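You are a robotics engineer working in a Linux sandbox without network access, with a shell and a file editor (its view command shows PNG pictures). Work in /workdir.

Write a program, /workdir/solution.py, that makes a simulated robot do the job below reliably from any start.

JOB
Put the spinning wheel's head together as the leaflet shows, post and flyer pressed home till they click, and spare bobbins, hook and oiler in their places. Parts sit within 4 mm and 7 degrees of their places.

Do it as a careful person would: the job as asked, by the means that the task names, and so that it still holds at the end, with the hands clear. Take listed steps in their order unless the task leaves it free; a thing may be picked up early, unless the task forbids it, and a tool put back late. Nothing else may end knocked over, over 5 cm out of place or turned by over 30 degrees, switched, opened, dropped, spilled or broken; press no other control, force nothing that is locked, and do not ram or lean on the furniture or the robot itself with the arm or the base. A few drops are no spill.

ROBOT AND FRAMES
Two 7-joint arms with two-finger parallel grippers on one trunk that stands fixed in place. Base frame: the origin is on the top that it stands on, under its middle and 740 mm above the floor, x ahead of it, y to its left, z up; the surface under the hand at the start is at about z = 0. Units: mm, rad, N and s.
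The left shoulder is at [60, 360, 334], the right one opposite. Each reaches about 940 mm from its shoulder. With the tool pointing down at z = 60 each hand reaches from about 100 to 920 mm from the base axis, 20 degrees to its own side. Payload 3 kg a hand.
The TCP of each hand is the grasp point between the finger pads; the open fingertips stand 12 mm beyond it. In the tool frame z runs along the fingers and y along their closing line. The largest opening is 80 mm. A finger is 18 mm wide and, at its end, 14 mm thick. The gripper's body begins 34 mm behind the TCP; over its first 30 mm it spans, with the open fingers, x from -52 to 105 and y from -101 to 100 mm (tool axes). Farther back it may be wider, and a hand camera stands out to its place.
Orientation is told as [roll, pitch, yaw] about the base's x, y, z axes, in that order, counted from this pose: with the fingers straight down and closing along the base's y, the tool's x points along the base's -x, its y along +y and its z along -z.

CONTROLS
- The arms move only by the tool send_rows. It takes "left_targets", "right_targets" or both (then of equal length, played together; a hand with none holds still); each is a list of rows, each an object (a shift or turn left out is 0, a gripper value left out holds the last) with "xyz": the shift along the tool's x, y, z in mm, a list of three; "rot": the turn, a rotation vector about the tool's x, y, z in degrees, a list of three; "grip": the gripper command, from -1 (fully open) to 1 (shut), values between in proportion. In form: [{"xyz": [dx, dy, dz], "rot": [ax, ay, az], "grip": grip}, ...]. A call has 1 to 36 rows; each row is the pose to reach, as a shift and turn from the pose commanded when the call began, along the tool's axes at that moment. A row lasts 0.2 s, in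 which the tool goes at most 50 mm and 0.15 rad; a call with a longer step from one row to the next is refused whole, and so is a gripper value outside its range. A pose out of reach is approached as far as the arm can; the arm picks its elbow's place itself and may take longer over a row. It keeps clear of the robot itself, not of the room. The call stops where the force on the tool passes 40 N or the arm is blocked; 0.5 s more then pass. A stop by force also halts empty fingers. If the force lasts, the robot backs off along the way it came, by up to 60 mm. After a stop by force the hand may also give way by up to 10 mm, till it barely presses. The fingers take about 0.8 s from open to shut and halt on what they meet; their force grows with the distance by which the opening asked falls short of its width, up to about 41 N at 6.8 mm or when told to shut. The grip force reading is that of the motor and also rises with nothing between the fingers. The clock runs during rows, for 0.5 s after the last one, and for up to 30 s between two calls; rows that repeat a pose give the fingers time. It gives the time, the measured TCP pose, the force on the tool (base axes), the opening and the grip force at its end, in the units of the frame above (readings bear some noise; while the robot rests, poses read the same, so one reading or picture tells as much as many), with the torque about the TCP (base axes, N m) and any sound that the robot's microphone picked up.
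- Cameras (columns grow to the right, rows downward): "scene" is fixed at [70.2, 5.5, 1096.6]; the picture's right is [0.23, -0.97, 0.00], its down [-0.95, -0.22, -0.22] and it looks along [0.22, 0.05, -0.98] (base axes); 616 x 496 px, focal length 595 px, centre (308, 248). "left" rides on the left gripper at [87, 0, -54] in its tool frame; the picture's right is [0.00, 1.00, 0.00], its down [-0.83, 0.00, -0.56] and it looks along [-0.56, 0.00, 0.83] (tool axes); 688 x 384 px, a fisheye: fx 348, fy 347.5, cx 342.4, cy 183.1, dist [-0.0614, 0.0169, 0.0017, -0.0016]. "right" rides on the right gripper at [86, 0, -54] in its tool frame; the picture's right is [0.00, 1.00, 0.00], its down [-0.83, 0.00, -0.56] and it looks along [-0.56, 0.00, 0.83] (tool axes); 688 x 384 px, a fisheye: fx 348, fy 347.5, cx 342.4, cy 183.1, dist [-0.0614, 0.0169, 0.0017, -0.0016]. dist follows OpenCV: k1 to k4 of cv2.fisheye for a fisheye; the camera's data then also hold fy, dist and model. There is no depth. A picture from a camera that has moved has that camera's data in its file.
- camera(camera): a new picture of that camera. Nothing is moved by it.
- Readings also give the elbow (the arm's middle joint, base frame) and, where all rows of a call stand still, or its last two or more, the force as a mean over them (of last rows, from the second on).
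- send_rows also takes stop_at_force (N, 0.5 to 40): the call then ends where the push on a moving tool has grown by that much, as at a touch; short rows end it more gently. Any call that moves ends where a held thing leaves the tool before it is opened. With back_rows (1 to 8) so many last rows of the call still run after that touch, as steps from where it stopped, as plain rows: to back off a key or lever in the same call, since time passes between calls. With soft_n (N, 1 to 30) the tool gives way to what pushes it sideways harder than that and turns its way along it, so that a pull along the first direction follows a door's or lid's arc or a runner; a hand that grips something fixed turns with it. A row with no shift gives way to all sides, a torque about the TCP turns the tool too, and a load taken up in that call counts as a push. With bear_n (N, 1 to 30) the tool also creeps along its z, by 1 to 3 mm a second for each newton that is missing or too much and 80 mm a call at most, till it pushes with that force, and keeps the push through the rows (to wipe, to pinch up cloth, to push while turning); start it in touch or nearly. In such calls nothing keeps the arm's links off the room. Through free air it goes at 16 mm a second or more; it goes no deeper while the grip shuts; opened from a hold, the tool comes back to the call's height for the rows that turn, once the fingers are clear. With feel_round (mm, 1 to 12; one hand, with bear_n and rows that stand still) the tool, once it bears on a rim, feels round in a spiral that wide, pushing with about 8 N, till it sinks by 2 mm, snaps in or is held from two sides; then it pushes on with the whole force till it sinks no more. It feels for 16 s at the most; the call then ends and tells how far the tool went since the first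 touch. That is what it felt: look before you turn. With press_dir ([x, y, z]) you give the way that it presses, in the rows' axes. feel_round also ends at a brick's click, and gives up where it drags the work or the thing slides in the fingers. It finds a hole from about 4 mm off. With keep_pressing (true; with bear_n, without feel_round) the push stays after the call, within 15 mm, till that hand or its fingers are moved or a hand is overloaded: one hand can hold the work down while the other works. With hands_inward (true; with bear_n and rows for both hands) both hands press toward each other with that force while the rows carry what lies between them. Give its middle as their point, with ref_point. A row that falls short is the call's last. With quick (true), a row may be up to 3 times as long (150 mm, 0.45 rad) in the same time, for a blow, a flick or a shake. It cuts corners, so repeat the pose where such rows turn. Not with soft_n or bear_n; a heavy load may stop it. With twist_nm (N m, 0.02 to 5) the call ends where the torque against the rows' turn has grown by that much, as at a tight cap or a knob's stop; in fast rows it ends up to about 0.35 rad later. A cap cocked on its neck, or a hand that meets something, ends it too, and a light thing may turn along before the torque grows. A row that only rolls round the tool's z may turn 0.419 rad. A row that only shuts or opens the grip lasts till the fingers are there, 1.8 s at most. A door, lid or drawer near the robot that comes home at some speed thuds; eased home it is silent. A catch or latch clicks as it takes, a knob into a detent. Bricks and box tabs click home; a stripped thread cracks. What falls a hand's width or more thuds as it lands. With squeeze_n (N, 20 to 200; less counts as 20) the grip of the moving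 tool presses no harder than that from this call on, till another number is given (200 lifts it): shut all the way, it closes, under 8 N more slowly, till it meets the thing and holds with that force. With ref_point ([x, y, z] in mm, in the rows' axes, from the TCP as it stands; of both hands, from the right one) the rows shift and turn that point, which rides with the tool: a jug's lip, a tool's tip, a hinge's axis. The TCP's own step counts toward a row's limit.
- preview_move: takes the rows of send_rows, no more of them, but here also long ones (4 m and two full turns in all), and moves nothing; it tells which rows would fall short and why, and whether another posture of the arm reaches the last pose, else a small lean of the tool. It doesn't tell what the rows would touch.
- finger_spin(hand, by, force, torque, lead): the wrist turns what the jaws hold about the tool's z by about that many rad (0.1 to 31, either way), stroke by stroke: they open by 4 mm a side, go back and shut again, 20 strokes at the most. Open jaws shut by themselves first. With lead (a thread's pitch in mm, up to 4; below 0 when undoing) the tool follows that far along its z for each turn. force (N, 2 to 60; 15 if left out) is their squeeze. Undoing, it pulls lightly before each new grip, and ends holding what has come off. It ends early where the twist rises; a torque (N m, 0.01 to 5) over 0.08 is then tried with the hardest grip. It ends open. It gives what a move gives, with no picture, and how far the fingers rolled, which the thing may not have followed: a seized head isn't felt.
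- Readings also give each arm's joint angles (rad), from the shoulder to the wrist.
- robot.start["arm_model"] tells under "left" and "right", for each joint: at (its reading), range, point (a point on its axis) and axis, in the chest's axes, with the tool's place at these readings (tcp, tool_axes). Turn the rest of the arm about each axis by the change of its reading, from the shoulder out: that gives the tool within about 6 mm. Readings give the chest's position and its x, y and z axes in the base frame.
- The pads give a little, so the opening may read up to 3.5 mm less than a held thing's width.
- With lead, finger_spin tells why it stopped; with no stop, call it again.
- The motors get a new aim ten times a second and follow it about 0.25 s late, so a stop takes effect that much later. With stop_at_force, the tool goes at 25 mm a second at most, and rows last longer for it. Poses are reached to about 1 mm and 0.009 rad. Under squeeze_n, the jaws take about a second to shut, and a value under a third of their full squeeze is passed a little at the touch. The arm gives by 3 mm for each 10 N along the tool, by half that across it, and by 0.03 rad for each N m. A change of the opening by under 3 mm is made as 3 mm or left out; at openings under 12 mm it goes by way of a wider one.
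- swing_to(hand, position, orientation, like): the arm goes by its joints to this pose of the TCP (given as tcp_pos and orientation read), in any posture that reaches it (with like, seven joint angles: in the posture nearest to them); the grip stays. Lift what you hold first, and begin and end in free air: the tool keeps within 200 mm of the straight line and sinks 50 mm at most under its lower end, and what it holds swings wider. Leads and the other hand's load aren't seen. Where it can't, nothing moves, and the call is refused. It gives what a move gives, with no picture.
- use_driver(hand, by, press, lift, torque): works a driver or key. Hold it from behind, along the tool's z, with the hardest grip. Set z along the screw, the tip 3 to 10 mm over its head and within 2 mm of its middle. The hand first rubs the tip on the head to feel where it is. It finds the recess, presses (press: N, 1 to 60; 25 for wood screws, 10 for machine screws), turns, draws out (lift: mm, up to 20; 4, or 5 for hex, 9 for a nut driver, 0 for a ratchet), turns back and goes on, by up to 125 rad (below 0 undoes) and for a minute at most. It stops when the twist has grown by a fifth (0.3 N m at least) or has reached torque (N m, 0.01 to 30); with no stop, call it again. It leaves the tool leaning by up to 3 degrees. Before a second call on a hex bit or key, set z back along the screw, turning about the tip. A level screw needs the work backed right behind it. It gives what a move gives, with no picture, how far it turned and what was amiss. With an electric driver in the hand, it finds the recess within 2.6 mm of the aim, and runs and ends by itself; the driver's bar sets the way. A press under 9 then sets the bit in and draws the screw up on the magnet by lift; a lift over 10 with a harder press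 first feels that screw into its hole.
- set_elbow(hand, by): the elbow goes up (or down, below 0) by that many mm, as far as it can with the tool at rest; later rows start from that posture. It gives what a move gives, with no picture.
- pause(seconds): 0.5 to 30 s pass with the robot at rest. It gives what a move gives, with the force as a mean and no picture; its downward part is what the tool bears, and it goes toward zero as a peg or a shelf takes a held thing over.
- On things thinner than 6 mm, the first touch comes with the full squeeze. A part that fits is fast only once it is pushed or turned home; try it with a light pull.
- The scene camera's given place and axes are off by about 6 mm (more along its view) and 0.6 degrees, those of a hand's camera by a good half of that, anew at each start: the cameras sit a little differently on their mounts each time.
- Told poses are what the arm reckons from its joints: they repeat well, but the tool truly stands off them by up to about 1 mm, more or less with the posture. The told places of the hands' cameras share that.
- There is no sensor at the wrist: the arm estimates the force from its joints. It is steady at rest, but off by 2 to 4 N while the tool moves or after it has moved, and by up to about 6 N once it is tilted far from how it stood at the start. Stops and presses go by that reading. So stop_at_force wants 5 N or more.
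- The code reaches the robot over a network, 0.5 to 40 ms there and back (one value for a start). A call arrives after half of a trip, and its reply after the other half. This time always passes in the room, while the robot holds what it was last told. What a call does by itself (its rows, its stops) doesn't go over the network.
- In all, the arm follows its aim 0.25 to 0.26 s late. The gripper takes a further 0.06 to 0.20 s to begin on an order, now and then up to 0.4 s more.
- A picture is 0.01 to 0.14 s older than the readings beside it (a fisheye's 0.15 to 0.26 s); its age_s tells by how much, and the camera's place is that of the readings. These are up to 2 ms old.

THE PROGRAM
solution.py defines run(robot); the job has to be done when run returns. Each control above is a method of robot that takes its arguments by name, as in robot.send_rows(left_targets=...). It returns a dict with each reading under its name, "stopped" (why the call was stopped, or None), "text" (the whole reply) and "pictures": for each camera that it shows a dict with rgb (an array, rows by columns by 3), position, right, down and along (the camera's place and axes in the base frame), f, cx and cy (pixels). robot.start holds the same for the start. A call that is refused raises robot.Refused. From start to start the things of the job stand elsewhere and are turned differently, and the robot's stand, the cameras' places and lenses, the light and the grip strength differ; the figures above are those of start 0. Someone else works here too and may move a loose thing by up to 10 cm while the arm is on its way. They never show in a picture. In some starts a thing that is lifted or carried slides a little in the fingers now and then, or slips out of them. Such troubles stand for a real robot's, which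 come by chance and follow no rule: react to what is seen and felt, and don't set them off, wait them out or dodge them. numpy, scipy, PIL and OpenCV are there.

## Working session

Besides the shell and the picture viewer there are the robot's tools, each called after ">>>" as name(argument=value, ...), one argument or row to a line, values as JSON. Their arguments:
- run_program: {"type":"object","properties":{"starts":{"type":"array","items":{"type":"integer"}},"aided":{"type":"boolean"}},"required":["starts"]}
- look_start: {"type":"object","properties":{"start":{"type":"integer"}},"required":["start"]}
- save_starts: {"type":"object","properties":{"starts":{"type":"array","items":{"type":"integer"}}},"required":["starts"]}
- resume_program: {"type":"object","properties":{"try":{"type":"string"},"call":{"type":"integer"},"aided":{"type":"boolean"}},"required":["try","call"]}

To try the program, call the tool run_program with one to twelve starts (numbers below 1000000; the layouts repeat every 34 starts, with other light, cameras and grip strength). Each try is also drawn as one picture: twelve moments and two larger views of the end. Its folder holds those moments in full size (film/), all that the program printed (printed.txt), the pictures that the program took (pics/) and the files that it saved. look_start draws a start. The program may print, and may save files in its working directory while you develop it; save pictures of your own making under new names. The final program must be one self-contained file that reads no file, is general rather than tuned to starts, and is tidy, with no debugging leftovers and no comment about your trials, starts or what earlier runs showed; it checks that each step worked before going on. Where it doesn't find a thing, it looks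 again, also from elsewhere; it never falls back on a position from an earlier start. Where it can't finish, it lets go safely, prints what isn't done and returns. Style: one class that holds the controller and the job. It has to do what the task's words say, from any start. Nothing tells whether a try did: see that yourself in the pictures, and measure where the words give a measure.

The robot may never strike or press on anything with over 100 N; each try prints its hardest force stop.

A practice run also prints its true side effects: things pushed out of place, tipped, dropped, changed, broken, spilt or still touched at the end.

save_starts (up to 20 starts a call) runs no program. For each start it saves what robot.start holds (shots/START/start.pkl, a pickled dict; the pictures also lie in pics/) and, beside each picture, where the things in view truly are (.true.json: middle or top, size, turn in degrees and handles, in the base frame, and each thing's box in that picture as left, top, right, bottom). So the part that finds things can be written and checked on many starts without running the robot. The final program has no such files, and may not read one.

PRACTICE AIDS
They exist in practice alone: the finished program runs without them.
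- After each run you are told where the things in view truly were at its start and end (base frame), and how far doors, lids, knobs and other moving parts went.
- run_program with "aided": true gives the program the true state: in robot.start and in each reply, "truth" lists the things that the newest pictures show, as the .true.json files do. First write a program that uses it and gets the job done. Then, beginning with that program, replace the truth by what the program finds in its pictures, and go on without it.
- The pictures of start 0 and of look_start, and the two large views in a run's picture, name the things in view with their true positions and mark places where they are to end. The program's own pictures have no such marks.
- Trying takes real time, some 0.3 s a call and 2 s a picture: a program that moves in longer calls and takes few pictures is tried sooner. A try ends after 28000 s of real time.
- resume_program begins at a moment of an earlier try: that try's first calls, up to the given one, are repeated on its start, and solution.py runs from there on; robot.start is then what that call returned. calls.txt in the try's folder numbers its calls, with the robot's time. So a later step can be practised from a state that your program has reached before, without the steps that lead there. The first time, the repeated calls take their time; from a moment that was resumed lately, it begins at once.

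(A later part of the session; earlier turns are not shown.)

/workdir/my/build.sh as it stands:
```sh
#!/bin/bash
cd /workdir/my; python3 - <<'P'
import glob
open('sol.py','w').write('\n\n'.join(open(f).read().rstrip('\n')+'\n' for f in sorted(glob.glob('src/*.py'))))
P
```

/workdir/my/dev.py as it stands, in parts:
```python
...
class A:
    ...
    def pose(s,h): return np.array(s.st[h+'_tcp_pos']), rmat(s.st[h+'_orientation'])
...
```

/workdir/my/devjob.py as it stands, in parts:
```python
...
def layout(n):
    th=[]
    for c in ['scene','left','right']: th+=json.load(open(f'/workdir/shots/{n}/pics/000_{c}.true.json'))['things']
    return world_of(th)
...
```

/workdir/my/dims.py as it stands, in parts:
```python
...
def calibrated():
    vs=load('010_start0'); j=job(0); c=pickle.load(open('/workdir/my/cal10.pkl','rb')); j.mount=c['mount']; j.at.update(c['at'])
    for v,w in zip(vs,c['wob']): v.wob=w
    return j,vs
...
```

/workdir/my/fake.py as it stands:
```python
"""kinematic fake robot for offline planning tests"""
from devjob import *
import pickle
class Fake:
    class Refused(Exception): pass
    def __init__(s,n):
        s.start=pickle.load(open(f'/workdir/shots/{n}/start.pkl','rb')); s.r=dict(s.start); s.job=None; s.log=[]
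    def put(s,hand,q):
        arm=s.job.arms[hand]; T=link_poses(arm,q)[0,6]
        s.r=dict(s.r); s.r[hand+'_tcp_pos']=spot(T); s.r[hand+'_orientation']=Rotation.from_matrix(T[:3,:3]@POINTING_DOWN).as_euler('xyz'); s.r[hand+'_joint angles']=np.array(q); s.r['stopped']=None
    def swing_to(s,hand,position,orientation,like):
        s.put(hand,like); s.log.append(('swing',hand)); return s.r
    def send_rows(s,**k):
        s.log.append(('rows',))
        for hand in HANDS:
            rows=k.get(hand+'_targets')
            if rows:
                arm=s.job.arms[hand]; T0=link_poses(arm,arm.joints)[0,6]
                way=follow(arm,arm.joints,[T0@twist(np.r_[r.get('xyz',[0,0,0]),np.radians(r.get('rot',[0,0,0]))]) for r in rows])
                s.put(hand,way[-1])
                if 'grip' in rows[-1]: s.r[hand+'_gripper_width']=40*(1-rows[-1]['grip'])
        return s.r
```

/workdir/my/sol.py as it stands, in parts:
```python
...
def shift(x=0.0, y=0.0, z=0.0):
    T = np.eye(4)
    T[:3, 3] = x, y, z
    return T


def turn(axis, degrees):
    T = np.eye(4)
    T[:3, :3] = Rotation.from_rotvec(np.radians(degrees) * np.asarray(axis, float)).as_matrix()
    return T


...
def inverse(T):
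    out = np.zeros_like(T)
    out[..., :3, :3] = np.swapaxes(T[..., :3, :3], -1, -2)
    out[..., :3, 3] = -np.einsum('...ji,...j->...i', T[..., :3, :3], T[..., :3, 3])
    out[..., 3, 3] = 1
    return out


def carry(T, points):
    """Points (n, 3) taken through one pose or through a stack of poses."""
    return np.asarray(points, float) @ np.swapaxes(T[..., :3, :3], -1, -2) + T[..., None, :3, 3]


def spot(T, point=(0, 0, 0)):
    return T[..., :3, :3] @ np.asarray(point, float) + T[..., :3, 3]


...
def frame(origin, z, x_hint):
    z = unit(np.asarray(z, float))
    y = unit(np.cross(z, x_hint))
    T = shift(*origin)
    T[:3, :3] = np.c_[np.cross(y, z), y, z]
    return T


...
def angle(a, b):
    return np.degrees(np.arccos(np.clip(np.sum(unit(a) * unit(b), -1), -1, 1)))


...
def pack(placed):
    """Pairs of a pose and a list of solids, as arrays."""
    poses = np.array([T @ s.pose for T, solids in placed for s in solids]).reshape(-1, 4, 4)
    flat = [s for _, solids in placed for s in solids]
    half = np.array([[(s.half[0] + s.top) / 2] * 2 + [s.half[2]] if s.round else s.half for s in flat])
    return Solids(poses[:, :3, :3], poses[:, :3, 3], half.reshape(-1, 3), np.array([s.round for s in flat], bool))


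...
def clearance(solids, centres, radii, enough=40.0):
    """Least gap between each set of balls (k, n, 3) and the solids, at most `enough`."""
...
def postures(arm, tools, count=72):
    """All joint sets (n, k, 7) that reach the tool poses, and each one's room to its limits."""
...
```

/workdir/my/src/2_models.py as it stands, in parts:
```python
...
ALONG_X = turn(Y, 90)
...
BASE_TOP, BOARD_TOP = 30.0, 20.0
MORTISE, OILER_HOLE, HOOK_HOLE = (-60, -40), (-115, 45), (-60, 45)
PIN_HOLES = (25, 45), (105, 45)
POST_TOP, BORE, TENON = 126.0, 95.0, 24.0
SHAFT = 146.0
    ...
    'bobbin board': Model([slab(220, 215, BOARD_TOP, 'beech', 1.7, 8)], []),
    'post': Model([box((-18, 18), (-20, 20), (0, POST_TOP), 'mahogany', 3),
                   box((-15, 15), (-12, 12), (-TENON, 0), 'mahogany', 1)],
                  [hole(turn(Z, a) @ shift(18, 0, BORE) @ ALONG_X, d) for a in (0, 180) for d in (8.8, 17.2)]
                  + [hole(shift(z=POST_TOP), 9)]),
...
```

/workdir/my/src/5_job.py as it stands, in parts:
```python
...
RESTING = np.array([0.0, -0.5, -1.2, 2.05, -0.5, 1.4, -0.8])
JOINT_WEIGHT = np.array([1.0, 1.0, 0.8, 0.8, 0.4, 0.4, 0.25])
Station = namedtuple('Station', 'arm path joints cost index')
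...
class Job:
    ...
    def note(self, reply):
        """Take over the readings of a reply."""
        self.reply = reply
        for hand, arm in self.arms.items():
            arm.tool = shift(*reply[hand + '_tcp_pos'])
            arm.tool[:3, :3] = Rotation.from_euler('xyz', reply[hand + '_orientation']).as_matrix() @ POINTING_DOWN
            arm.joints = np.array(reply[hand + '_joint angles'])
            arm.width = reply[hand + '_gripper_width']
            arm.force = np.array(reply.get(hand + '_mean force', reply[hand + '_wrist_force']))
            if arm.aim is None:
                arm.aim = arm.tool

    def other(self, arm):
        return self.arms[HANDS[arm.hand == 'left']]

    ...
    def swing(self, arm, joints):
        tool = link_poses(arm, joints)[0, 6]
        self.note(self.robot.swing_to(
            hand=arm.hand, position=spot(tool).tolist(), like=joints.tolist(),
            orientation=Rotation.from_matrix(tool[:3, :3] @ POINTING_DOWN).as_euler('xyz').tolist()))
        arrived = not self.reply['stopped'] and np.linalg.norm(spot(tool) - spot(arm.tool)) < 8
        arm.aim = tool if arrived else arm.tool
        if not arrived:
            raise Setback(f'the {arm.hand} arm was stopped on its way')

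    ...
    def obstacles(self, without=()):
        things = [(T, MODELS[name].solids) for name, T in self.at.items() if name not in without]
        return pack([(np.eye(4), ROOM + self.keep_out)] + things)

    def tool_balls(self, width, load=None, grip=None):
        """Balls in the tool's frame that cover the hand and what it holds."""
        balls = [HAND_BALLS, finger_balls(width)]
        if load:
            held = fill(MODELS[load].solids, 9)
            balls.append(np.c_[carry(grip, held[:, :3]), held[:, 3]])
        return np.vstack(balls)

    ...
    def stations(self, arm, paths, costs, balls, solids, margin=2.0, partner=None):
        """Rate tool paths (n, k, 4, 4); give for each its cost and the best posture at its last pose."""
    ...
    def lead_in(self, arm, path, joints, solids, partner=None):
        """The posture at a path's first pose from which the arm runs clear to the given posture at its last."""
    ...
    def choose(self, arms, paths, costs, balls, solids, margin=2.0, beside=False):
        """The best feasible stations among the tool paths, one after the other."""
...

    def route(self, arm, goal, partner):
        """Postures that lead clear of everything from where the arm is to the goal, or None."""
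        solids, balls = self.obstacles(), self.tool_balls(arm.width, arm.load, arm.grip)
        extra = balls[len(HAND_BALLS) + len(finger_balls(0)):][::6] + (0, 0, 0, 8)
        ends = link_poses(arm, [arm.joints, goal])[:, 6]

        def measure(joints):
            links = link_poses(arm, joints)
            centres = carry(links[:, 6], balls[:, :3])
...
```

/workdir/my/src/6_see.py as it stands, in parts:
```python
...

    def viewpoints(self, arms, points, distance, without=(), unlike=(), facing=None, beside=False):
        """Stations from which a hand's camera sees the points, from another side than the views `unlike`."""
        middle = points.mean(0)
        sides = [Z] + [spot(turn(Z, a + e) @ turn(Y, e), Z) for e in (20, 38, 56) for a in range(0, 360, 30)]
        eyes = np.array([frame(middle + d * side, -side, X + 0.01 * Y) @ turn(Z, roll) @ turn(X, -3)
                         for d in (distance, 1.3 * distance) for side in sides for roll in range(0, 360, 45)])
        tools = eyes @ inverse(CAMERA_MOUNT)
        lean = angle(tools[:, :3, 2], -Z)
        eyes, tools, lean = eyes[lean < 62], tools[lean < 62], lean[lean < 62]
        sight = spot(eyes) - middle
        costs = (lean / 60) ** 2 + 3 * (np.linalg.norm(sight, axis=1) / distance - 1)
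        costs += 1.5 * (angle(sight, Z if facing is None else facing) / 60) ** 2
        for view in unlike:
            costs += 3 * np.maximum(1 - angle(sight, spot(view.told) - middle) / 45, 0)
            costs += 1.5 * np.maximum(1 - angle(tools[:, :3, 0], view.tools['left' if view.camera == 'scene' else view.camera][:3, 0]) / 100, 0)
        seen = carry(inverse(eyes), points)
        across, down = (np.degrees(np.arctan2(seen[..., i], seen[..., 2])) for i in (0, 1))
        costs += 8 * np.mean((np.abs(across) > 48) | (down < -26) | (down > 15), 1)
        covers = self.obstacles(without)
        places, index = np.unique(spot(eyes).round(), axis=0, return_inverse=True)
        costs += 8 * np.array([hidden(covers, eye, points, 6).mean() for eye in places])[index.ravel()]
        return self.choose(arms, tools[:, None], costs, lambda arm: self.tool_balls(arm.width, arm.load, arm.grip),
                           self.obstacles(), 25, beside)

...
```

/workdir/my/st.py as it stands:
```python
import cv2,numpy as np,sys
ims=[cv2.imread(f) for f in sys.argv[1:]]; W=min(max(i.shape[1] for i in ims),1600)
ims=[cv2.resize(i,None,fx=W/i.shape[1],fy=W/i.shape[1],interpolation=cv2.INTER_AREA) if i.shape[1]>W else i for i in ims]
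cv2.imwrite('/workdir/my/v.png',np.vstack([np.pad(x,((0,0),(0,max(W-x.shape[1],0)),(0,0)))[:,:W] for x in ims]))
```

View /workdir/my/v.png

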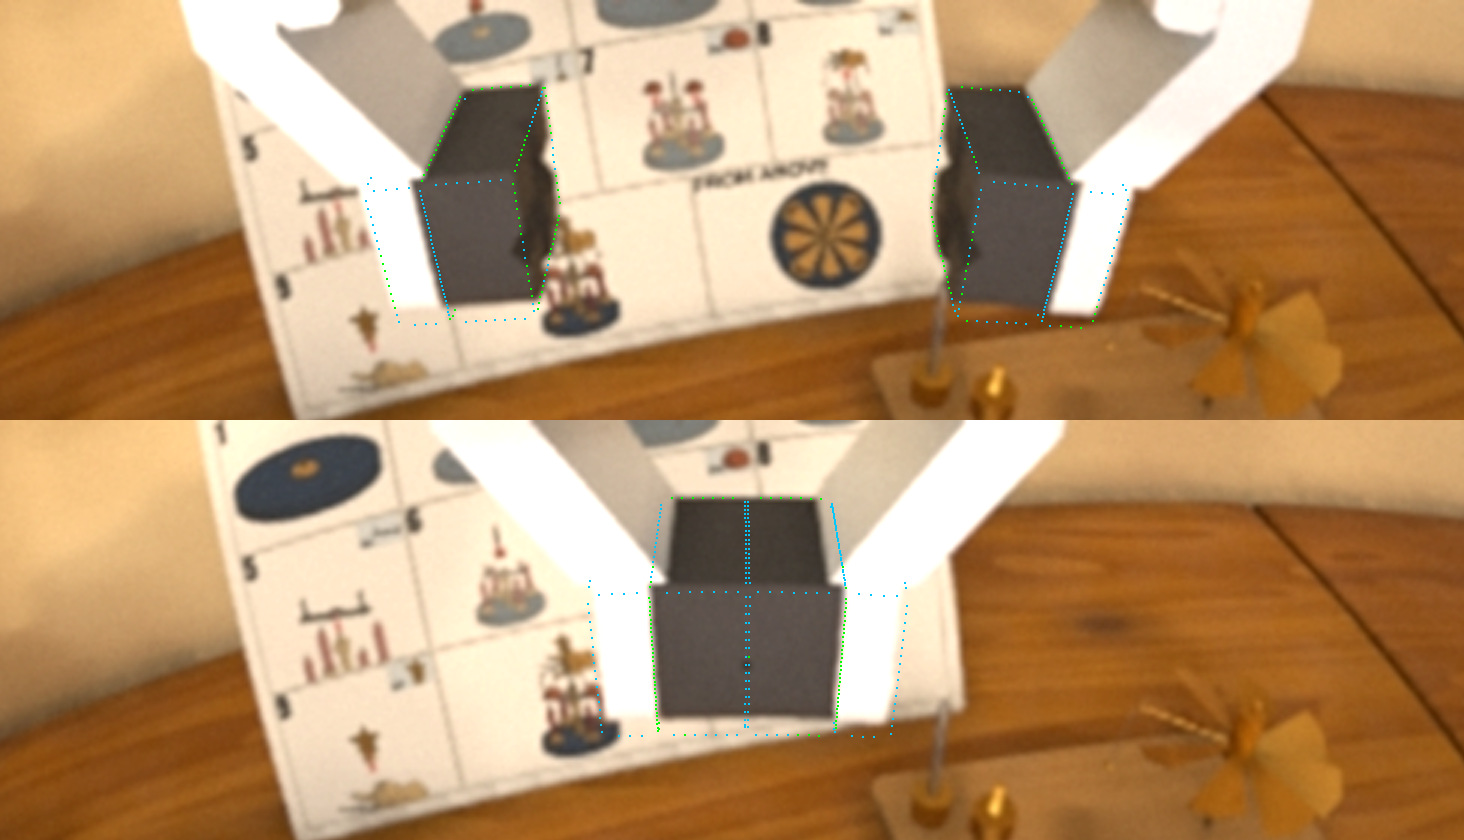

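```bash
cd /workdir/my
python3 - <<'E'
p='src/2_models.py'; s=open(p).read()
s=s.replace("POST_TOP, BORE, TENON = 126.0, 95.0, 24.0","POST_TOP, BORE, TENON = 127.0, 95.0, 22.0").replace("(0, POST_TOP), 'mahogany', 3)","(0, POST_TOP), 'mahogany', 4)").replace("(8.8, 17.2)","(8.6, 17.3)")
s+='''
# A hold is the tool's pose in a part's frame. At pitch 0 the tool comes down the part's axis; at a
# pitch above 0 it leans over with its camera toward the part's +z, below 0 with the camera toward -z.
Hold = namedtuple('Hold', 'pose width cost')
Part = namedtuple('Part', 'holds rolls squeeze entry')
ANY_ROLL, HALF_TURNS = range(0, 360, 15), (0, 180)


def holds(height, width, pitches, cost=0.0, short=0.0, roll=0):
    return [Hold(turn(Z, roll) @ shift(z=height) @ turn(Y, pitch + 180) @ shift(z=-short), width, cost) for pitch in pitches]


def both(*pitches):
    return [sign * pitch for pitch in pitches for sign in (1, -1)]


PIN_PART = Part(holds(45, 8, both(0, 15), 0.3) + holds(35, 8, both(30), 0.2) + holds(10, 8, (45, 60), 0.0)
                + holds(35, 8, (45, 60, 75), 0.4), ANY_ROLL, 200, 20)
SPARE_BOBBIN = Part(holds(39, 52, both(0, 15, 30), short=3) + holds(22, 43, (45, 60, 75, 90), 0.6), ANY_ROLL, 200, 100)
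PARTS = {
    'post': Part([hold for roll, width in ((0, 40), (90, 36)) for hold in
                  holds(108, width, both(0, 15, 30, 45), roll=roll) + holds(95, width, both(60), roll=roll)
                  + holds(75, width, both(75, 90), roll=roll)], HALF_TURNS, 200, TENON),
    'spindle': Part(holds(-10, 54, both(90, 105, 120, 135, 150), short=-2), ANY_ROLL, 200, SHAFT),
    'washer': Part(holds(0, 28, both(90), short=8), ANY_ROLL, 20, 100),
    'empty bobbin': Part(holds(0, 20.6, both(90)) + holds(-8, 20.6, (75, -75), 0.3) + holds(8, 20.6, (105, -105), 0.3),
                         ANY_ROLL, 200, 105),
    'flyer': Part(holds(30.5, 16, both(90, 75)) + holds(34, 16, both(60, 45), 0.4), ANY_ROLL, 200, 20),
    'knob': Part(holds(12, 22, both(0, 15, 30, 45, 60), short=1), ANY_ROLL, 20, 18),
    'inner pin': PIN_PART,
    'outer pin': PIN_PART,
    'red bobbin': SPARE_BOBBIN,
    'green bobbin': SPARE_BOBBIN,
    'oiler': Part(holds(48, 24, both(0, 15), short=2) + holds(42, 24, both(30, 45, 60)), ANY_ROLL, 20, 20),
    'hook': Part(holds(45, 14, (40, 50, 60, 70, 80)), ANY_ROLL, 200, 20),
}
'''
open(p,'w').write(s)
E
grep -n "" src/5_job.py | sed -n 95,150p
```

```text
95:        centres, radii = self.hull(links, extra)
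96:        link = np.r_[ARM_LINK, np.full(len(radii) - len(ARM_LINK), 7)]
97:        moving, upper, lower = (link > 1) & (link < 7), link < 3, link > 4
98:        gaps = np.minimum(clearance(solids, centres[:, moving], radii[moving]),
99:                          ball_gaps(centres[:, upper], radii[upper], centres[:, lower], radii[lower]))
100:        forearm = (link == 4) & (np.r_[ARM_BALLS[:, 3], np.zeros(len(radii) - len(ARM_LINK))] < -100)
101:        gaps = np.minimum(gaps, 15 + ball_gaps(centres[:, forearm], radii[forearm], centres[:, link == 7], radii[link == 7]))
102:        if partner is not None:
103:            gaps = np.minimum(gaps, ball_gaps(centres, radii, *self.hull(link_poses(self.other(arm), partner))) - 20)
104:        return gaps
105:
106:    def stations(self, arm, paths, costs, balls, solids, margin=2.0, partner=None):
107:        """Rate tool paths (n, k, 4, 4); give for each its cost and the best posture at its last pose."""
108:        costs, joints = np.array(costs, float), np.zeros((len(paths), 7))
109:        for k in reversed(range(paths.shape[1])):
110:            live = np.flatnonzero(np.isfinite(costs))
111:            gap = clearance(solids, carry(paths[live, k], balls[:, :3]), balls[:, 3], margin + 14)
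112:            costs[live] += np.where(gap > margin, 3 / paths.shape[1] * (1 - (gap - margin) / 14) ** 2, np.inf)
113:        live = np.flatnonzero(np.isfinite(costs))
114:        if not len(live):
115:            return costs, joints
116:        q, room = postures(arm, paths[live, 0], 36)
117:        costs[live] += 0.3 * np.where(room > 0.05, strain(arm, q), np.inf).min(1)
118:        q, room = postures(arm, paths[live, -1])
119:        awkward = np.where(room > 0.07, strain(arm, q), np.inf)
120:        best = np.full(len(live), np.inf)
121:        for _ in range(3):
122:            index = np.argmin(awkward, 1)
123:            rows = np.flatnonzero(awkward[np.arange(len(live)), index] < best)
124:            if not len(rows):
125:                break
126:            trial = q[rows, index[rows]]
127:            gap = self.arm_gaps(arm, link_poses(arm, trial), solids, partner)
128:            rating = np.where(gap > 8, awkward[rows, index[rows]] + 2 * (1 - gap / 40) ** 2, np.inf)
129:            joints[live[rows[rating < best[rows]]]] = trial[rating < best[rows]]
130:            best[rows] = np.minimum(rating, best[rows])
131:            awkward[rows] = np.where(np.abs(q[rows] - trial[:, None]).max(-1) < 0.35, np.inf, awkward[rows])
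132:        costs[live] += best
133:        return costs, joints
134:
135:    def lead_in(self, arm, path, joints, solids, partner=None):
136:        """The posture at a path's first pose from which the arm runs clear to the given posture at its last."""
137:        for last in (relax(arm, joints), joints):
138:            way = follow(arm, last, [path[-1]] + subdivide(path[::-1], 20))
139:            if way is not None and np.minimum(way - arm.low, arm.high - way).min() > 0.04:
140:                if self.arm_gaps(arm, link_poses(arm, way), solids, partner).min() > 6:
141:                    return way[-1]
142:        return None
143:
144:    def choose(self, arms, paths, costs, balls, solids, margin=2.0, beside=False):
145:        """The best feasible stations among the tool paths, one after the other."""
146:        rated = []
147:        for arm in arms:
148:            partner = self.other(arm).joints if beside else RESTING
149:            cost, joints = self.stations(arm, paths, costs, balls(arm), solids, margin, partner)
150:            cost += 0.25 * np.linalg.norm((joints - arm.joints) * JOINT_WEIGHT, axis=1)
```

```bash
cd /workdir/my; python3 - <<'E'
p='src/2_models.py'; s=open(p).read()
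s=s.replace("""    'flyer': Part(holds(30.5, 16, both(90, 75)) + holds(34, 16, both(60, 45), 0.4), ANY_ROLL, 200, 20),""","""    'flyer': Part(holds(30.5, 16, both(90, 75)) + holds(34, 16, both(60, 45), 0.4), HALF_TURNS, 200, 20),""")
open(p,'w').write(s)
p='src/5_job.py'; s=open(p).read()
a=s.index("    def choose(self"); b=s.index("    def route(self")
s=s[:a]+'''    def choose(self, arms, paths, costs, balls, solids, margin=2.0, partner=RESTING):
        """The best feasible stations among the tool paths, one after the other."""
        rated = []
        for arm in arms:
            cost, joints = self.stations(arm, paths, costs, balls(arm), solids, margin, partner)
            cost += 0.25 * np.linalg.norm((joints - arm.joints) * JOINT_WEIGHT, axis=1)
            rated += [(cost[i], i, arm, joints[i]) for i in np.flatnonzero(np.isfinite(cost))]
        for cost, i, arm, joints in sorted(rated, key=lambda r: r[:2])[:24]:
            joints = self.lead_in(arm, paths[i], joints, solids, partner)
            if joints is not None:
                yield Station(arm, paths[i], joints, cost, i)

'''+s[b:]
s=s.replace("""        arm.aim = tool if arrived else arm.tool
""","""        arm.aim = arm.tool
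""")
open(p,'w').write(s)
p='src/6_see.py'; s=open(p).read()
s=s.replace("facing=None, beside=False):","facing=None, partner=RESTING):").replace("self.obstacles(), 25, beside)","self.obstacles(), 25, partner)")
open(p,'w').write(s)
E
cat > src/7_handle.py <<'E'
    # ------------------------------------------------------------ picking and placing

    def place_of(self, name):
        """Where a part belongs."""
        base = self.at['base']
        post = base @ shift(*MORTISE, BASE_TOP)
        shaft = post @ shift(-18, 0, BORE) @ ALONG_X
        return {'post': post, 'spindle': shaft, 'washer': shaft @ shift(z=38.5), 'empty bobbin': shaft @ shift(z=83.5),
                'flyer': shaft @ shift(z=126), 'knob': post @ shift(z=POST_TOP),
                'inner pin': base @ shift(*PIN_HOLES[0], 69), 'outer pin': base @ shift(*PIN_HOLES[1], 69),
                'red bobbin': base @ shift(*PIN_HOLES[0], 72.5), 'green bobbin': base @ shift(*PIN_HOLES[1], 72.5),
                'oiler': base @ shift(*OILER_HOLE, 10), 'hook': base @ shift(*HOOK_HOLE, 10)}[name]

    def tilt_costs(self, tools):
        tilt = angle(tools[:, :3, 2], -Z)
        return np.where(tilt < 100, (tilt / 70) ** 2, np.inf)

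    def pick_stations(self, arm, name, hold):
        tools = np.array([self.at[name] @ turn(Z, roll) @ hold.pose for roll in PARTS[name].rolls])
        paths = np.stack([tools @ shift(z=-back) for back in (60, 35, 15, 0)] + [shift(z=45) @ tools], 1)
        return self.choose([arm], paths, self.tilt_costs(tools), lambda _: self.tool_balls(min(hold.width + 14, 80)),
                           self.obstacles(), 0.5)

    def place_stations(self, arm, name, grip, width, partner=RESTING):
        part = PARTS[name]
        back = (-1 if name == 'spindle' else 1) * (part.entry + 15)
        places = np.array([self.place_of(name) @ turn(Z, roll) for roll in part.rolls])
        paths = np.stack([places @ shift(z=share * back) @ inverse(grip) for share in (1, 0.6, 0.3, 0)]
                         + [places @ inverse(grip) @ shift(z=-away) for away in (20, 55)], 1)
        return self.choose([arm], paths, self.tilt_costs(paths[:, 0]), lambda _: self.tool_balls(width + 8),
                           self.obstacles([name]), 0.3, partner)

    def plans(self, name):
        """Ways to take a part so that it can also be put in its place, the best first."""
        found = []
        for arm in self.arms.values():
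            for hold in PARTS[name].holds:
                pick = next(self.pick_stations(arm, name, hold), None)
                place = pick and next(self.place_stations(arm, name, inverse(hold.pose), hold.width), None)
                if place:
                    found.append((hold.cost + pick.cost + place.cost, hold, pick, place))
        return sorted(found, key=lambda plan: plan[0])
E
./build.sh
cat > t9.py <<'E'
from fake import *
import sys
for n in map(int,sys.argv[1].split(',')):
    f=Fake(n); j=Job(f); f.job=j; j.at=layout(n)
    for a in j.arms.values(): a.joints=RESTING
    out=[]; t=time.time()
    for name in PARTS:
        if name in j.at:
            pl=j.plans(name)
            if pl:
                c,h,a,b=pl[0]; out.append(f"{name[:7]}:{a.arm.hand[0]}{c:.0f}({sum(p[2].arm.hand=='left' for p in pl)}/{sum(p[2].arm.hand=='right' for p in pl)})")
            else: out.append(name.upper()+':NONE')
        j.at[name]=j.place_of(name)
    print(n,' '.join(out),round(time.time()-t),flush=True)
E
export OMP_NUM_THREADS=1 OPENBLAS_NUM_THREADS=1; (python3 t9.py $(seq -s, 0 2 33) > o1.txt & python3 t9.py $(seq -s, 1 2 33) > o2.txt; wait); cat o1.txt o2.txt | sort -n
```

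```text
0 post:l2(3/0) SPINDLE:NONE WASHER:NONE empty b:l2(5/5) FLYER:NONE KNOB:NONE inner p:l2(11/7) outer p:l2(11/10) red bob:l1(9/8) green b:l2(9/9) oiler:l1(6/5) hook:l3(2/1) 9
1 POST:NONE SPINDLE:NONE WASHER:NONE empty b:l4(1/5) FLYER:NONE KNOB:NONE inner p:l2(6/7) outer p:l2(11/11) red bob:r3(2/6) green b:r1(0/9) OILER:NONE HOOK:NONE 6
2 POST:NONE spindle:l5(2/0) WASHER:NONE EMPTY BOBBIN:NONE FLYER:NONE KNOB:NONE inner p:l2(11/7) outer p:l2(11/11) red bob:l1(8/6) green b:l1(9/10) oiler:r2(3/3) HOOK:NONE 7
3 post:r6(0/2) spindle:l7(3/0) WASHER:NONE empty b:l2(5/4) FLYER:NONE knob:r2(2/2) inner p:l2(10/8) outer p:l2(11/11) red bob:l2(8/6) green b:r1(7/10) oiler:l1(6/2) HOOK:NONE 6
4 post:l5(2/0) spindle:l2(3/0) WASHER:NONE empty b:r4(3/2) FLYER:NONE KNOB:NONE inner p:l2(10/0) outer p:l2(11/0) red bob:l1(10/0) green b:l1(10/10) oiler:l2(6/0) hook:l3(3/0) 6
5 post:l5(1/1) SPINDLE:NONE WASHER:NONE empty b:r4(0/5) FLYER:NONE knob:r2(2/2) inner p:l2(10/10) outer p:l2(11/8) red bob:r2(0/10) green b:r2(0/6) oiler:l1(6/6) hook:r4(0/1) 6
6 post:l4(4/0) spindle:l2(3/0) WASHER:NONE empty b:l3(5/0) FLYER:NONE knob:l6(2/0) inner p:l5(3/0) outer p:l3(9/0) red bob:l4(1/0) green b:l2(8/0) oiler:l3(6/0) HOOK:NONE 6
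7 POST:NONE spindle:l6(3/0) WASHER:NONE empty b:l3(3/5) FLYER:NONE knob:l2(2/2) inner p:l2(10/8) outer p:l2(10/11) red bob:r1(6/8) green b:r2(4/10) oiler:r2(6/6) HOOK:NONE 8
8 post:l3(5/0) SPINDLE:NONE WASHER:NONE empty b:l2(5/4) FLYER:NONE inner p:l2(9/0) outer p:l2(11/7) red bob:l2(7/10) green b:r1(10/10) oiler:l2(6/0) hook:l3(3/0) 6
9 post:l1(20/10) SPINDLE:NONE WASHER:NONE empty b:r4(0/5) FLYER:NONE knob:l2(2/0) inner p:r2(11/9) outer p:r2(11/11) red bob:r2(0/10) green b:r1(0/9) oiler:l2(6/6) hook:r4(0/1) 9
10 post:l3(1/1) spindle:l8(2/0) WASHER:NONE empty b:l2(5/5) FLYER:NONE knob:l3(2/0) inner p:l2(11/8) outer p:l2(11/11) red bob:l2(9/10) green b:l2(9/10) oiler:l2(6/2) hook:l4(1/1) 9
11 post:l3(4/0) SPINDLE:NONE WASHER:NONE empty b:l1(3/4) FLYER:NONE KNOB:NONE inner p:l3(11/3) outer p:l2(11/8) red bob:l2(6/4) green b:l1(9/5) oiler:r2(5/2) HOOK:NONE 8
12 post:l4(2/0) spindle:l5(3/0) WASHER:NONE empty b:l2(5/4) FLYER:NONE KNOB:NONE inner p:l2(11/0) outer p:l2(11/4) red bob:l2(9/7) green b:r1(9/10) oiler:l2(6/0) HOOK:NONE 7
13 POST:NONE SPINDLE:NONE WASHER:NONE empty b:r5(1/5) FLYER:NONE knob:l2(2/2) inner p:r2(11/7) outer p:l2(8/11) red bob:r1(1/9) green b:r1(0/10) oiler:l1(6/6) HOOK:NONE 7
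14 post:r3(2/2) SPINDLE:NONE WASHER:NONE empty b:l2(3/5) FLYER:NONE knob:l4(2/0) inner p:l2(11/9) outer p:l2(11/11) red bob:r2(6/10) green b:r1(5/10) oiler:l2(6/2) hook:r4(2/1) 7
15 POST:NONE SPINDLE:NONE WASHER:NONE empty b:l2(5/5) FLYER:NONE knob:r2(2/2) inner p:l2(11/0) outer p:l2(11/9) red bob:l1(9/8) green b:l2(9/9) oiler:l1(6/0) hook:l3(3/0) 6
16 post:l3(4/0) SPINDLE:NONE WASHER:NONE empty b:r4(1/5) FLYER:NONE knob:l2(2/2) inner p:l2(9/8) outer p:l2(7/6) red bob:r2(2/8) green b:r1(5/6) oiler:l2(5/2) HOOK:NONE 8
17 post:r8(0/1) SPINDLE:NONE WASHER:NONE EMPTY BOBBIN:NONE FLYER:NONE knob:l2(2/2) inner p:r2(11/11) outer p:l2(8/11) red bob:r2(1/8) green b:r1(0/10) oiler:l1(6/6) hook:l5(1/1) 8
18 post:l4(1/0) spindle:l5(1/0) WASHER:NONE empty b:l2(5/4) FLYER:NONE inner p:l2(11/0) outer p:l2(11/7) red bob:l2(9/5) green b:l1(9/10) oiler:l2(6/0) HOOK:NONE 6
19 post:l7(1/0) spindle:l4(3/0) WASHER:NONE empty b:l2(4/4) FLYER:NONE KNOB:NONE inner p:l2(10/0) outer p:l1(11/0) red bob:l2(7/6) green b:l1(9/10) oiler:r2(6/4) HOOK:NONE 7
20 post:l4(4/4) SPINDLE:NONE WASHER:NONE empty b:r2(5/4) FLYER:NONE KNOB:NONE inner p:l2(11/0) outer p:l2(9/3) red bob:r1(9/7) green b:r1(10/10) oiler:l2(6/0) HOOK:NONE 7
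21 post:l7(1/0) SPINDLE:NONE WASHER:NONE empty b:l2(3/3) FLYER:NONE knob:r2(2/2) inner p:r2(11/7) outer p:r2(11/8) red bob:l3(8/4) green b:l2(9/7) oiler:l7(4/0) HOOK:NONE 7
22 POST:NONE SPINDLE:NONE WASHER:NONE empty b:r4(0/4) FLYER:NONE knob:l2(2/2) inner p:l2(11/10) outer p:l2(11/11) red bob:r2(0/9) green b:r1(0/10) oiler:r5(2/4) HOOK:NONE 7
23 post:r4(2/2) SPINDLE:NONE WASHER:NONE EMPTY BOBBIN:NONE FLYER:NONE knob:r2(2/2) inner p:l2(11/7) outer p:l2(11/11) red bob:l2(7/8) green b:r2(6/8) oiler:l1(6/6) hook:r5(0/1) 7
24 POST:NONE SPINDLE:NONE WASHER:NONE empty b:l2(5/5) FLYER:NONE knob:l4(2/0) inner p:l2(11/9) outer p:l2(10/8) red bob:l2(9/8) green b:l2(5/7) oiler:r2(4/2) hook:l3(2/1) 8
25 post:r3(3/2) spindle:l8(1/0) WASHER:NONE empty b:l2(2/5) FLYER:NONE KNOB:NONE inner p:l2(11/9) outer p:l2(11/11) red bob:r2(6/8) green b:r1(4/10) oiler:r4(2/2) HOOK:NONE 8
26 POST:NONE SPINDLE:NONE WASHER:NONE empty b:l3(4/0) FLYER:NONE knob:l3(2/0) inner p:l3(9/0) outer p:l5(3/0) red bob:r1(6/10) green b:r2(2/2) oiler:l1(5/0) hook:l3(2/0) 6
27 POST:NONE SPINDLE:NONE WASHER:NONE empty b:l2(2/5) FLYER:NONE KNOB:NONE inner p:l2(11/8) outer p:l2(11/11) red bob:r2(6/10) green b:r1(5/9) oiler:l3(4/4) HOOK:NONE 8
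28 POST:NONE SPINDLE:NONE WASHER:NONE empty b:l2(5/4) FLYER:NONE KNOB:NONE inner p:l2(11/0) outer p:l2(11/2) red bob:r2(10/4) green b:l1(9/6) oiler:l4(1/0) hook:l5(2/0) 7
29 post:l5(1/1) SPINDLE:NONE WASHER:NONE empty b:l3(3/5) FLYER:NONE knob:l4(2/0) inner p:l2(11/9) outer p:r2(11/11) red bob:r2(5/7) green b:r1(5/10) oiler:r6(2/3) HOOK:NONE 9
30 post:l3(1/0) SPINDLE:NONE WASHER:NONE empty b:r6(0/4) FLYER:NONE knob:l4(2/0) inner p:l2(11/9) outer p:l2(11/11) red bob:r2(3/10) green b:r1(2/10) oiler:l2(5/5) HOOK:NONE 6
31 post:l3(5/0) SPINDLE:NONE WASHER:NONE empty b:l2(5/3) FLYER:NONE knob:l6(2/0) inner p:r2(11/5) outer p:l2(11/8) red bob:l3(9/4) green b:l1(9/5) OILER:NONE HOOK:NONE 10
32 post:l2(3/0) SPINDLE:NONE WASHER:NONE EMPTY BOBBIN:NONE FLYER:NONE knob:l2(2/0) inner p:l2(11/8) outer p:l2(11/10) red bob:l2(7/8) green b:l2(10/9) hook:l3(3/1) 6
33 post:l3(5/0) spindle:l9(1/0) WASHER:NONE empty b:l2(5/5) FLYER:NONE KNOB:NONE inner p:l2(11/8) outer p:l2(11/11) red bob:r2(9/9) green b:r1(9/10) oiler:r2(6/6) hook:r4(0/1) 10
```

```bash
cd /workdir/my; cat > t10.py <<'E'
from fake import *
import sys
f=Fake(0); j=Job(f)
for name,part in PARTS.items():
    s=pack([(np.eye(4),MODELS[name].solids)]); out=[]
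    for h in part.holds:
        b=j.tool_balls(min(h.width+14,80)); g=clearance(s,carry(np.array([h.pose@shift(z=-k) for k in (0,15,35)]),b[:,:3]),b[:,3]).min()
        out.append('%.0f:%.1f'%(angle(h.pose[:3,2],-Z)*np.sign(h.pose[2,0]+1e-9),g))
    print(name,' '.join(out))
E
python3 t10.py
cat > diag.py <<'E'
from fake import *
import sys
n=int(sys.argv[1]); f=Fake(n); j=Job(f); f.job=j; j.at=layout(n)
for a in j.arms.values(): a.joints=RESTING
info={}
def stations(arm,paths,costs,balls,solids,margin,partner):
    live=np.isfinite(costs); g=np.array([clearance(solids,carry(paths[:,k],balls[:,:3]),balls[:,3],14) for k in range(paths.shape[1])])
    ok=live&(g.min(0)>margin); ik=ok.copy()
    for k in range(paths.shape[1]): ik&=(postures(arm,paths[:,k])[1]>0.05).any(1)
    c,q=Job.stations(j,arm,paths,costs,balls,solids,margin,partner)
    info['s']='%d>%d(%.1f)>%d>%d'%(live.sum(),ok.sum(),g.min(0)[live].max() if live.any() else -99,ik.sum(),np.isfinite(c).sum()); return c,q
j.stations=stations
for name in PARTS:
    if name in sys.argv[2].split(','):
        print(name,spot(j.at[name]),j.at[name][:3,2],'->',spot(j.place_of(name)),j.at['base'][:2,0])
        for h in PARTS[name].holds:
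            o=[]
            for arm in j.arms.values():
                a=next(j.pick_stations(arm,name,h),None); o.append(info['s']+('+' if a else '-'))
                b=next(j.place_stations(arm,name,inverse(h.pose),h.width),None); o.append(info['s']+('+' if b else '-'))
            print('  %4.0f w%.0f'%(angle(h.pose[:3,2],-Z)*np.sign(h.pose[2,0]+1e-9),h.width),' '.join('%-22s'%x for x in o))
    j.at[name]=j.place_of(name)
E
python3 diag.py 0 spindle,washer,flyer,knob; python3 diag.py 1 post,hook,oiler
```

```text
post 0:7.2 0:7.2 15:7.2 -15:7.2 30:7.2 -30:7.2 45:6.8 -45:6.8 60:3.2 -60:3.2 75:7.2 -75:7.2 90:7.2 -90:7.2 0:7.2 0:7.2 15:7.2 -15:7.2 30:7.2 -30:7.2 45:5.4 -45:5.4 60:1.2 -60:1.2 75:7.2 -75:7.2 90:7.2 -90:7.2
spindle 90:4.2 -90:4.2 105:4.9 -105:4.9 120:5.9 -120:5.9 135:6.7 -135:6.7 150:7.4 -150:7.4
washer 90:7.2 -90:7.2
empty bobbin 90:7.3 -90:7.3 75:7.2 -75:6.2 105:6.2 -105:7.2
flyer 90:1.3 -90:1.3 75:-0.8 -75:-0.8 60:1.1 -60:1.1 45:0.3 -45:0.3
knob 0:7.2 0:7.2 15:7.2 -15:7.2 30:7.2 -30:7.2 45:7.2 -45:7.2 60:7.2 -60:7.2
inner pin 0:7.2 0:7.2 15:7.2 -15:7.2 30:7.2 -30:7.2 45:7.2 60:7.2 45:7.2 60:7.2 75:7.2
outer pin 0:7.2 0:7.2 15:7.2 -15:7.2 30:7.2 -30:7.2 45:7.2 60:7.2 45:7.2 60:7.2 75:7.2
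red bobbin 0:7.5 0:7.5 15:7.5 -15:7.5 30:7.5 -30:7.5 45:0.6 60:1.0 75:4.0 90:6.3
green bobbin 0:7.5 0:7.5 15:7.5 -15:7.5 30:7.5 -30:7.5 45:0.6 60:1.0 75:4.0 90:6.3
oiler 0:3.0 0:3.0 15:3.5 -15:3.5 30:-0.8 -30:-0.8 45:7.2 -45:7.2 60:7.2 -60:7.2
hook 40:7.2 50:7.2 60:7.2 70:7.2 80:7.2
spindle [246.44 365.91  47.  ] [ 0.03 -1.    0.  ] -> [354.78  66.71 125.  ] [-0.99 -0.16]
    90 w54 13>0(-11.0)>0>0-       13>0(0.0)>0>0-         13>0(-11.0)>0>0-       13>0(0.0)>0>0-        
   -90 w54 13>0(-11.0)>0>0-       13>0(-8.0)>0>0-        13>0(-11.0)>0>0-       13>0(-8.0)>0>0-       
   105 w54 13>0(-9.0)>0>0-        13>1(4.0)>1>3+         13>0(-9.0)>0>0-        13>1(4.0)>1>3+        
  -105 w54 13>0(-9.0)>0>0-        13>0(-7.0)>0>0-        13>0(-9.0)>0>0-        13>0(-7.0)>0>0-       
   120 w54 13>0(-1.0)>0>0-        13>0(-5.0)>0>0-        13>0(-1.0)>0>0-        13>0(-5.0)>0>0-       
  -120 w54 13>0(-1.0)>0>0-        13>0(-9.0)>0>0-        13>0(-1.0)>0>0-        13>0(-9.0)>0>0-       
   135 w54 13>1(5.0)>0>1+         13>0(-16.0)>0>0-       13>1(5.0)>0>0-         13>0(-16.0)>0>0-      
  -135 w54 13>1(4.0)>0>1+         13>0(-19.0)>0>0-       13>1(4.0)>0>0-         13>0(-19.0)>0>0-      
   150 w54 15>3(7.0)>3>3+         15>0(-19.0)>0>0-       15>3(7.0)>0>0-         15>0(-19.0)>0>0-      
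  -150 w54 15>0(-17.0)>0>0-       15>0(-20.0)>0>0-       15>0(-17.0)>0>0-       15>0(-20.0)>0>0-      
washer [ 243.94 -181.61   25.  ] [ 0.05 -1.    0.  ] -> [316.76  60.69 125.  ] [-0.99 -0.16]
    90 w28 13>1(1.0)>1>1+         13>0(-1.0)>0>0-        13>1(1.0)>1>1+         13>0(-1.0)>0>0-       
   -90 w28 13>1(1.0)>1>1+         13>0(-1.0)>0>0-        13>1(1.0)>1>1+         13>0(-1.0)>0>0-       
flyer [ 341.38 -244.79   38.  ] [ 0.05 -1.    0.  ] -> [230.33  47.   125.  ] [-0.99 -0.16]
    90 w16 1>0(-1.0)>0>0-         1>1(9.0)>1>1+          1>0(-1.0)>0>0-         1>1(9.0)>1>1+         
   -90 w16 1>0(-12.0)>0>0-        1>1(9.0)>1>1+          1>0(-12.0)>0>0-        1>1(9.0)>1>1+         
    75 w16 1>0(-9.0)>0>0-         1>1(9.0)>1>1+          1>0(-9.0)>0>0-         1>1(9.0)>1>1+         
   -75 w16 1>0(-16.0)>0>0-        1>1(9.0)>1>1+          1>0(-16.0)>0>0-        1>1(9.0)>1>1+         
    60 w16 1>0(-22.0)>0>0-        1>1(8.0)>1>1+          1>0(-22.0)>0>0-        1>1(8.0)>1>1+         
   -60 w16 1>0(-22.0)>0>0-        1>1(9.0)>1>1+          1>0(-22.0)>0>0-        1>1(9.0)>1>1+         
    45 w16 1>0(-32.0)>0>0-        1>0(-21.0)>0>0-        1>0(-32.0)>0>0-        1>0(-21.0)>0>0-       
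   -45 w16 1>0(-32.0)>0>0-        1>1(9.0)>1>0-          1>0(-32.0)>0>0-        1>1(9.0)>1>0-         
knob [107. 211.  18.] [0. 0. 1.] -> [337.    63.89 157.  ] [-0.99 -0.16]
     0 w22 24>6(7.0)>6>0-         24>24(1.0)>24>24+      24>6(7.0)>6>0-         24>24(1.0)>24>24+     
     0 w22 24>6(7.0)>6>0-         24>24(1.0)>24>24+      24>6(7.0)>6>0-         24>24(1.0)>24>24+     
    15 w22 24>2(7.0)>2>2+         24>0(0.0)>0>0-         24>2(7.0)>2>0-         24>0(0.0)>0>0-        
   -15 w22 24>7(7.0)>7>7+         24>0(0.0)>0>0-         24>7(7.0)>7>6+         24>0(0.0)>0>0-        
    30 w22 24>7(7.0)>2>0-         24>0(-1.0)>0>0-        24>7(7.0)>7>5+         24>0(-1.0)>0>0-       
   -30 w22 24>7(7.0)>2>0-         24>0(-1.0)>0>0-        24>7(7.0)>7>7+         24>0(-1.0)>0>0-       
    45 w22 24>9(7.0)>9>8-         24>0(-1.0)>0>0-        24>9(7.0)>9>7+         24>0(-1.0)>0>0-       
   -45 w22 24>0(-10.0)>0>0-       24>0(-1.0)>0>0-        24>0(-10.0)>0>0-       24>0(-1.0)>0>0-       
    60 w22 24>5(7.0)>5>2-         24>0(0.0)>0>0-         24>5(7.0)>4>1-         24>0(0.0)>0>0-        
   -60 w22 24>0(-39.0)>0>0-       24>0(0.0)>0>0-         24>0(-39.0)>0>0-       24>0(0.0)>0>0-        
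post [345.57 -22.64  18.  ] [1.   0.05 0.  ] -> [ 211.65 -159.01   30.  ] [0.21 0.98]
     0 w40 2>0(-45.0)>0>0-        2>2(14.0)>2>2+         2>0(-45.0)>0>0-        2>2(14.0)>0>0-        
     0 w40 2>0(-45.0)>0>0-        2>2(14.0)>2>2+         2>0(-45.0)>0>0-        2>2(14.0)>0>0-        
    15 w40 1>0(-68.0)>0>0-        2>2(14.0)>2>2+         1>0(-68.0)>0>0-        2>2(14.0)>2>2+        
   -15 w40 1>0(-39.0)>0>0-        2>2(14.0)>2>2+         1>0(-39.0)>0>0-        2>2(14.0)>2>2+        
    30 w40 1>0(-51.0)>0>0-        2>2(14.0)>2>1+         1>0(-51.0)>0>0-        2>2(14.0)>1>1+        
   -30 w40 1>0(-33.0)>0>0-        2>2(14.0)>2>1+         1>0(-33.0)>0>0-        2>2(14.0)>1>1+        
    45 w40 1>0(-43.0)>0>0-        2>2(14.0)>2>1+         1>0(-43.0)>0>0-        2>2(14.0)>1>1+        
   -45 w40 1>0(-20.0)>0>0-        2>2(14.0)>2>1+         1>0(-20.0)>0>0-        2>2(14.0)>1>1+        
    60 w40 1>0(-38.0)>0>0-        2>2(14.0)>2>1+         1>0(-38.0)>0>0-        2>2(14.0)>1>1+        
   -60 w40 1>1(3.0)>1>1-          2>2(14.0)>2>1+         1>1(3.0)>1>1-          2>2(14.0)>1>1+        
    75 w40 1>0(-13.0)>0>0-        2>1(14.0)>1>1+         1>0(-13.0)>0>0-        2>1(14.0)>1>1+        
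   -75 w40 1>1(4.0)>1>1+          2>0(-18.0)>0>0-        1>1(4.0)>1>1+          2>0(-18.0)>0>0-       
    90 w40 1>1(6.0)>1>1+          2>1(14.0)>1>0-         1>1(6.0)>1>1+          2>1(14.0)>1>0-        
   -90 w40 1>1(6.0)>1>1+          2>0(-32.0)>0>0-        1>1(6.0)>1>1+          2>0(-32.0)>0>0-       
     0 w36 2>0(-69.0)>0>0-        2>2(14.0)>2>2+         2>0(-69.0)>0>0-        2>2(14.0)>0>0-        
     0 w36 2>0(-69.0)>0>0-        2>2(14.0)>2>2+         2>0(-69.0)>0>0-        2>2(14.0)>0>0-        
    15 w36 2>0(-69.0)>0>0-        2>2(14.0)>2>2+         2>0(-69.0)>0>0-        2>2(14.0)>1>1+        
   -15 w36 2>0(-69.0)>0>0-        2>2(14.0)>2>2+         2>0(-69.0)>0>0-        2>2(14.0)>1>1+        
    30 w36 2>0(-69.0)>0>0-        2>2(14.0)>2>2+         2>0(-69.0)>0>0-        2>2(14.0)>1>1+        
   -30 w36 2>0(-69.0)>0>0-        2>2(14.0)>2>2+         2>0(-69.0)>0>0-        2>2(14.0)>1>1+        
    45 w36 2>0(-69.0)>0>0-        2>2(14.0)>2>2+         2>0(-69.0)>0>0-        2>2(14.0)>1>1+        
   -45 w36 2>0(-69.0)>0>0-        2>2(14.0)>2>1+         2>0(-69.0)>0>0-        2>2(14.0)>1>1+        
    60 w36 2>0(-69.0)>0>0-        2>2(14.0)>2>2+         2>0(-69.0)>0>0-        2>2(14.0)>1>1+        
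   -60 w36 2>0(-69.0)>0>0-        2>2(14.0)>2>1+         2>0(-69.0)>0>0-        2>2(14.0)>1>1+        
    75 w36 2>0(-69.0)>0>0-        2>2(14.0)>2>1+         2>0(-69.0)>0>0-        2>2(14.0)>2>2+        
   -75 w36 2>0(-69.0)>0>0-        2>1(10.0)>1>1+         2>0(-69.0)>0>0-        2>1(10.0)>1>1+        
    90 w36 2>0(-69.0)>0>0-        2>1(14.0)>1>0-         2>0(-69.0)>0>0-        2>1(14.0)>1>0-        
   -90 w36 2>0(-69.0)>0>0-        2>0(-10.0)>0>0-        2>0(-69.0)>0>0-        2>0(-10.0)>0>0-       
oiler [107. 125.   0.] [0. 0. 1.] -> [ 117.07 -195.13   10.  ] [0.21 0.98]
     0 w24 24>11(3.0)>11>12+      24>2(8.0)>2>0-         24>11(3.0)>11>12+      24>2(8.0)>2>2-        
     0 w24 24>11(3.0)>11>12+      24>2(8.0)>2>0-         24>11(3.0)>11>12+      24>2(8.0)>2>2-        
    15 w24 24>14(3.0)>14>14+      24>3(9.0)>3>0-         24>14(3.0)>14>8+       24>3(9.0)>0>0-        
   -15 w24 24>9(3.0)>8>8+         24>0(0.0)>0>0-         24>9(3.0)>9>2+         24>0(0.0)>0>0-        
    30 w24 24>0(0.0)>0>0-         24>0(-1.0)>0>0-        24>0(0.0)>0>0-         24>0(-1.0)>0>0-       
   -30 w24 24>0(0.0)>0>0-         24>0(-6.0)>0>0-        24>0(0.0)>0>0-         24>0(-6.0)>0>0-       
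    45 w24 24>9(7.0)>5>4+         24>0(-10.0)>0>0-       24>9(7.0)>9>3+         24>0(-10.0)>0>0-      
   -45 w24 24>0(0.0)>0>0-         24>0(-10.0)>0>0-       24>0(0.0)>0>0-         24>0(-10.0)>0>0-      
    60 w24 24>2(7.0)>2>2+         24>0(-10.0)>0>0-       24>2(7.0)>2>2+         24>0(-10.0)>0>0-      
   -60 w24 24>0(-27.0)>0>0-       24>0(-17.0)>0>0-       24>0(-27.0)>0>0-       24>0(-17.0)>0>0-      
hook [334.5 270.    6. ] [0. 0. 1.] -> [ 128.51 -141.33   10.  ] [0.21 0.98]
    40 w14 24>24(7.0)>21>20+      24>0(-2.0)>0>0-        24>24(7.0)>16>13+      24>0(-2.0)>0>0-       
    50 w14 24>24(7.0)>21>21+      24>0(-2.0)>0>0-        24>24(7.0)>16>12+      24>0(-2.0)>0>0-       
    60 w14 24>24(7.0)>22>20+      24>1(3.0)>1>1-         24>24(7.0)>13>10+      24>1(3.0)>0>0-        
    70 w14 24>5(7.0)>5>5+         24>0(-2.0)>0>0-        24>5(7.0)>0>0-         24>0(-2.0)>0>0-       
    80 w14 24>5(6.0)>5>5+         24>0(-7.0)>0>0-        24>5(6.0)>0>0-         24>0(-7.0)>0>0-       
```

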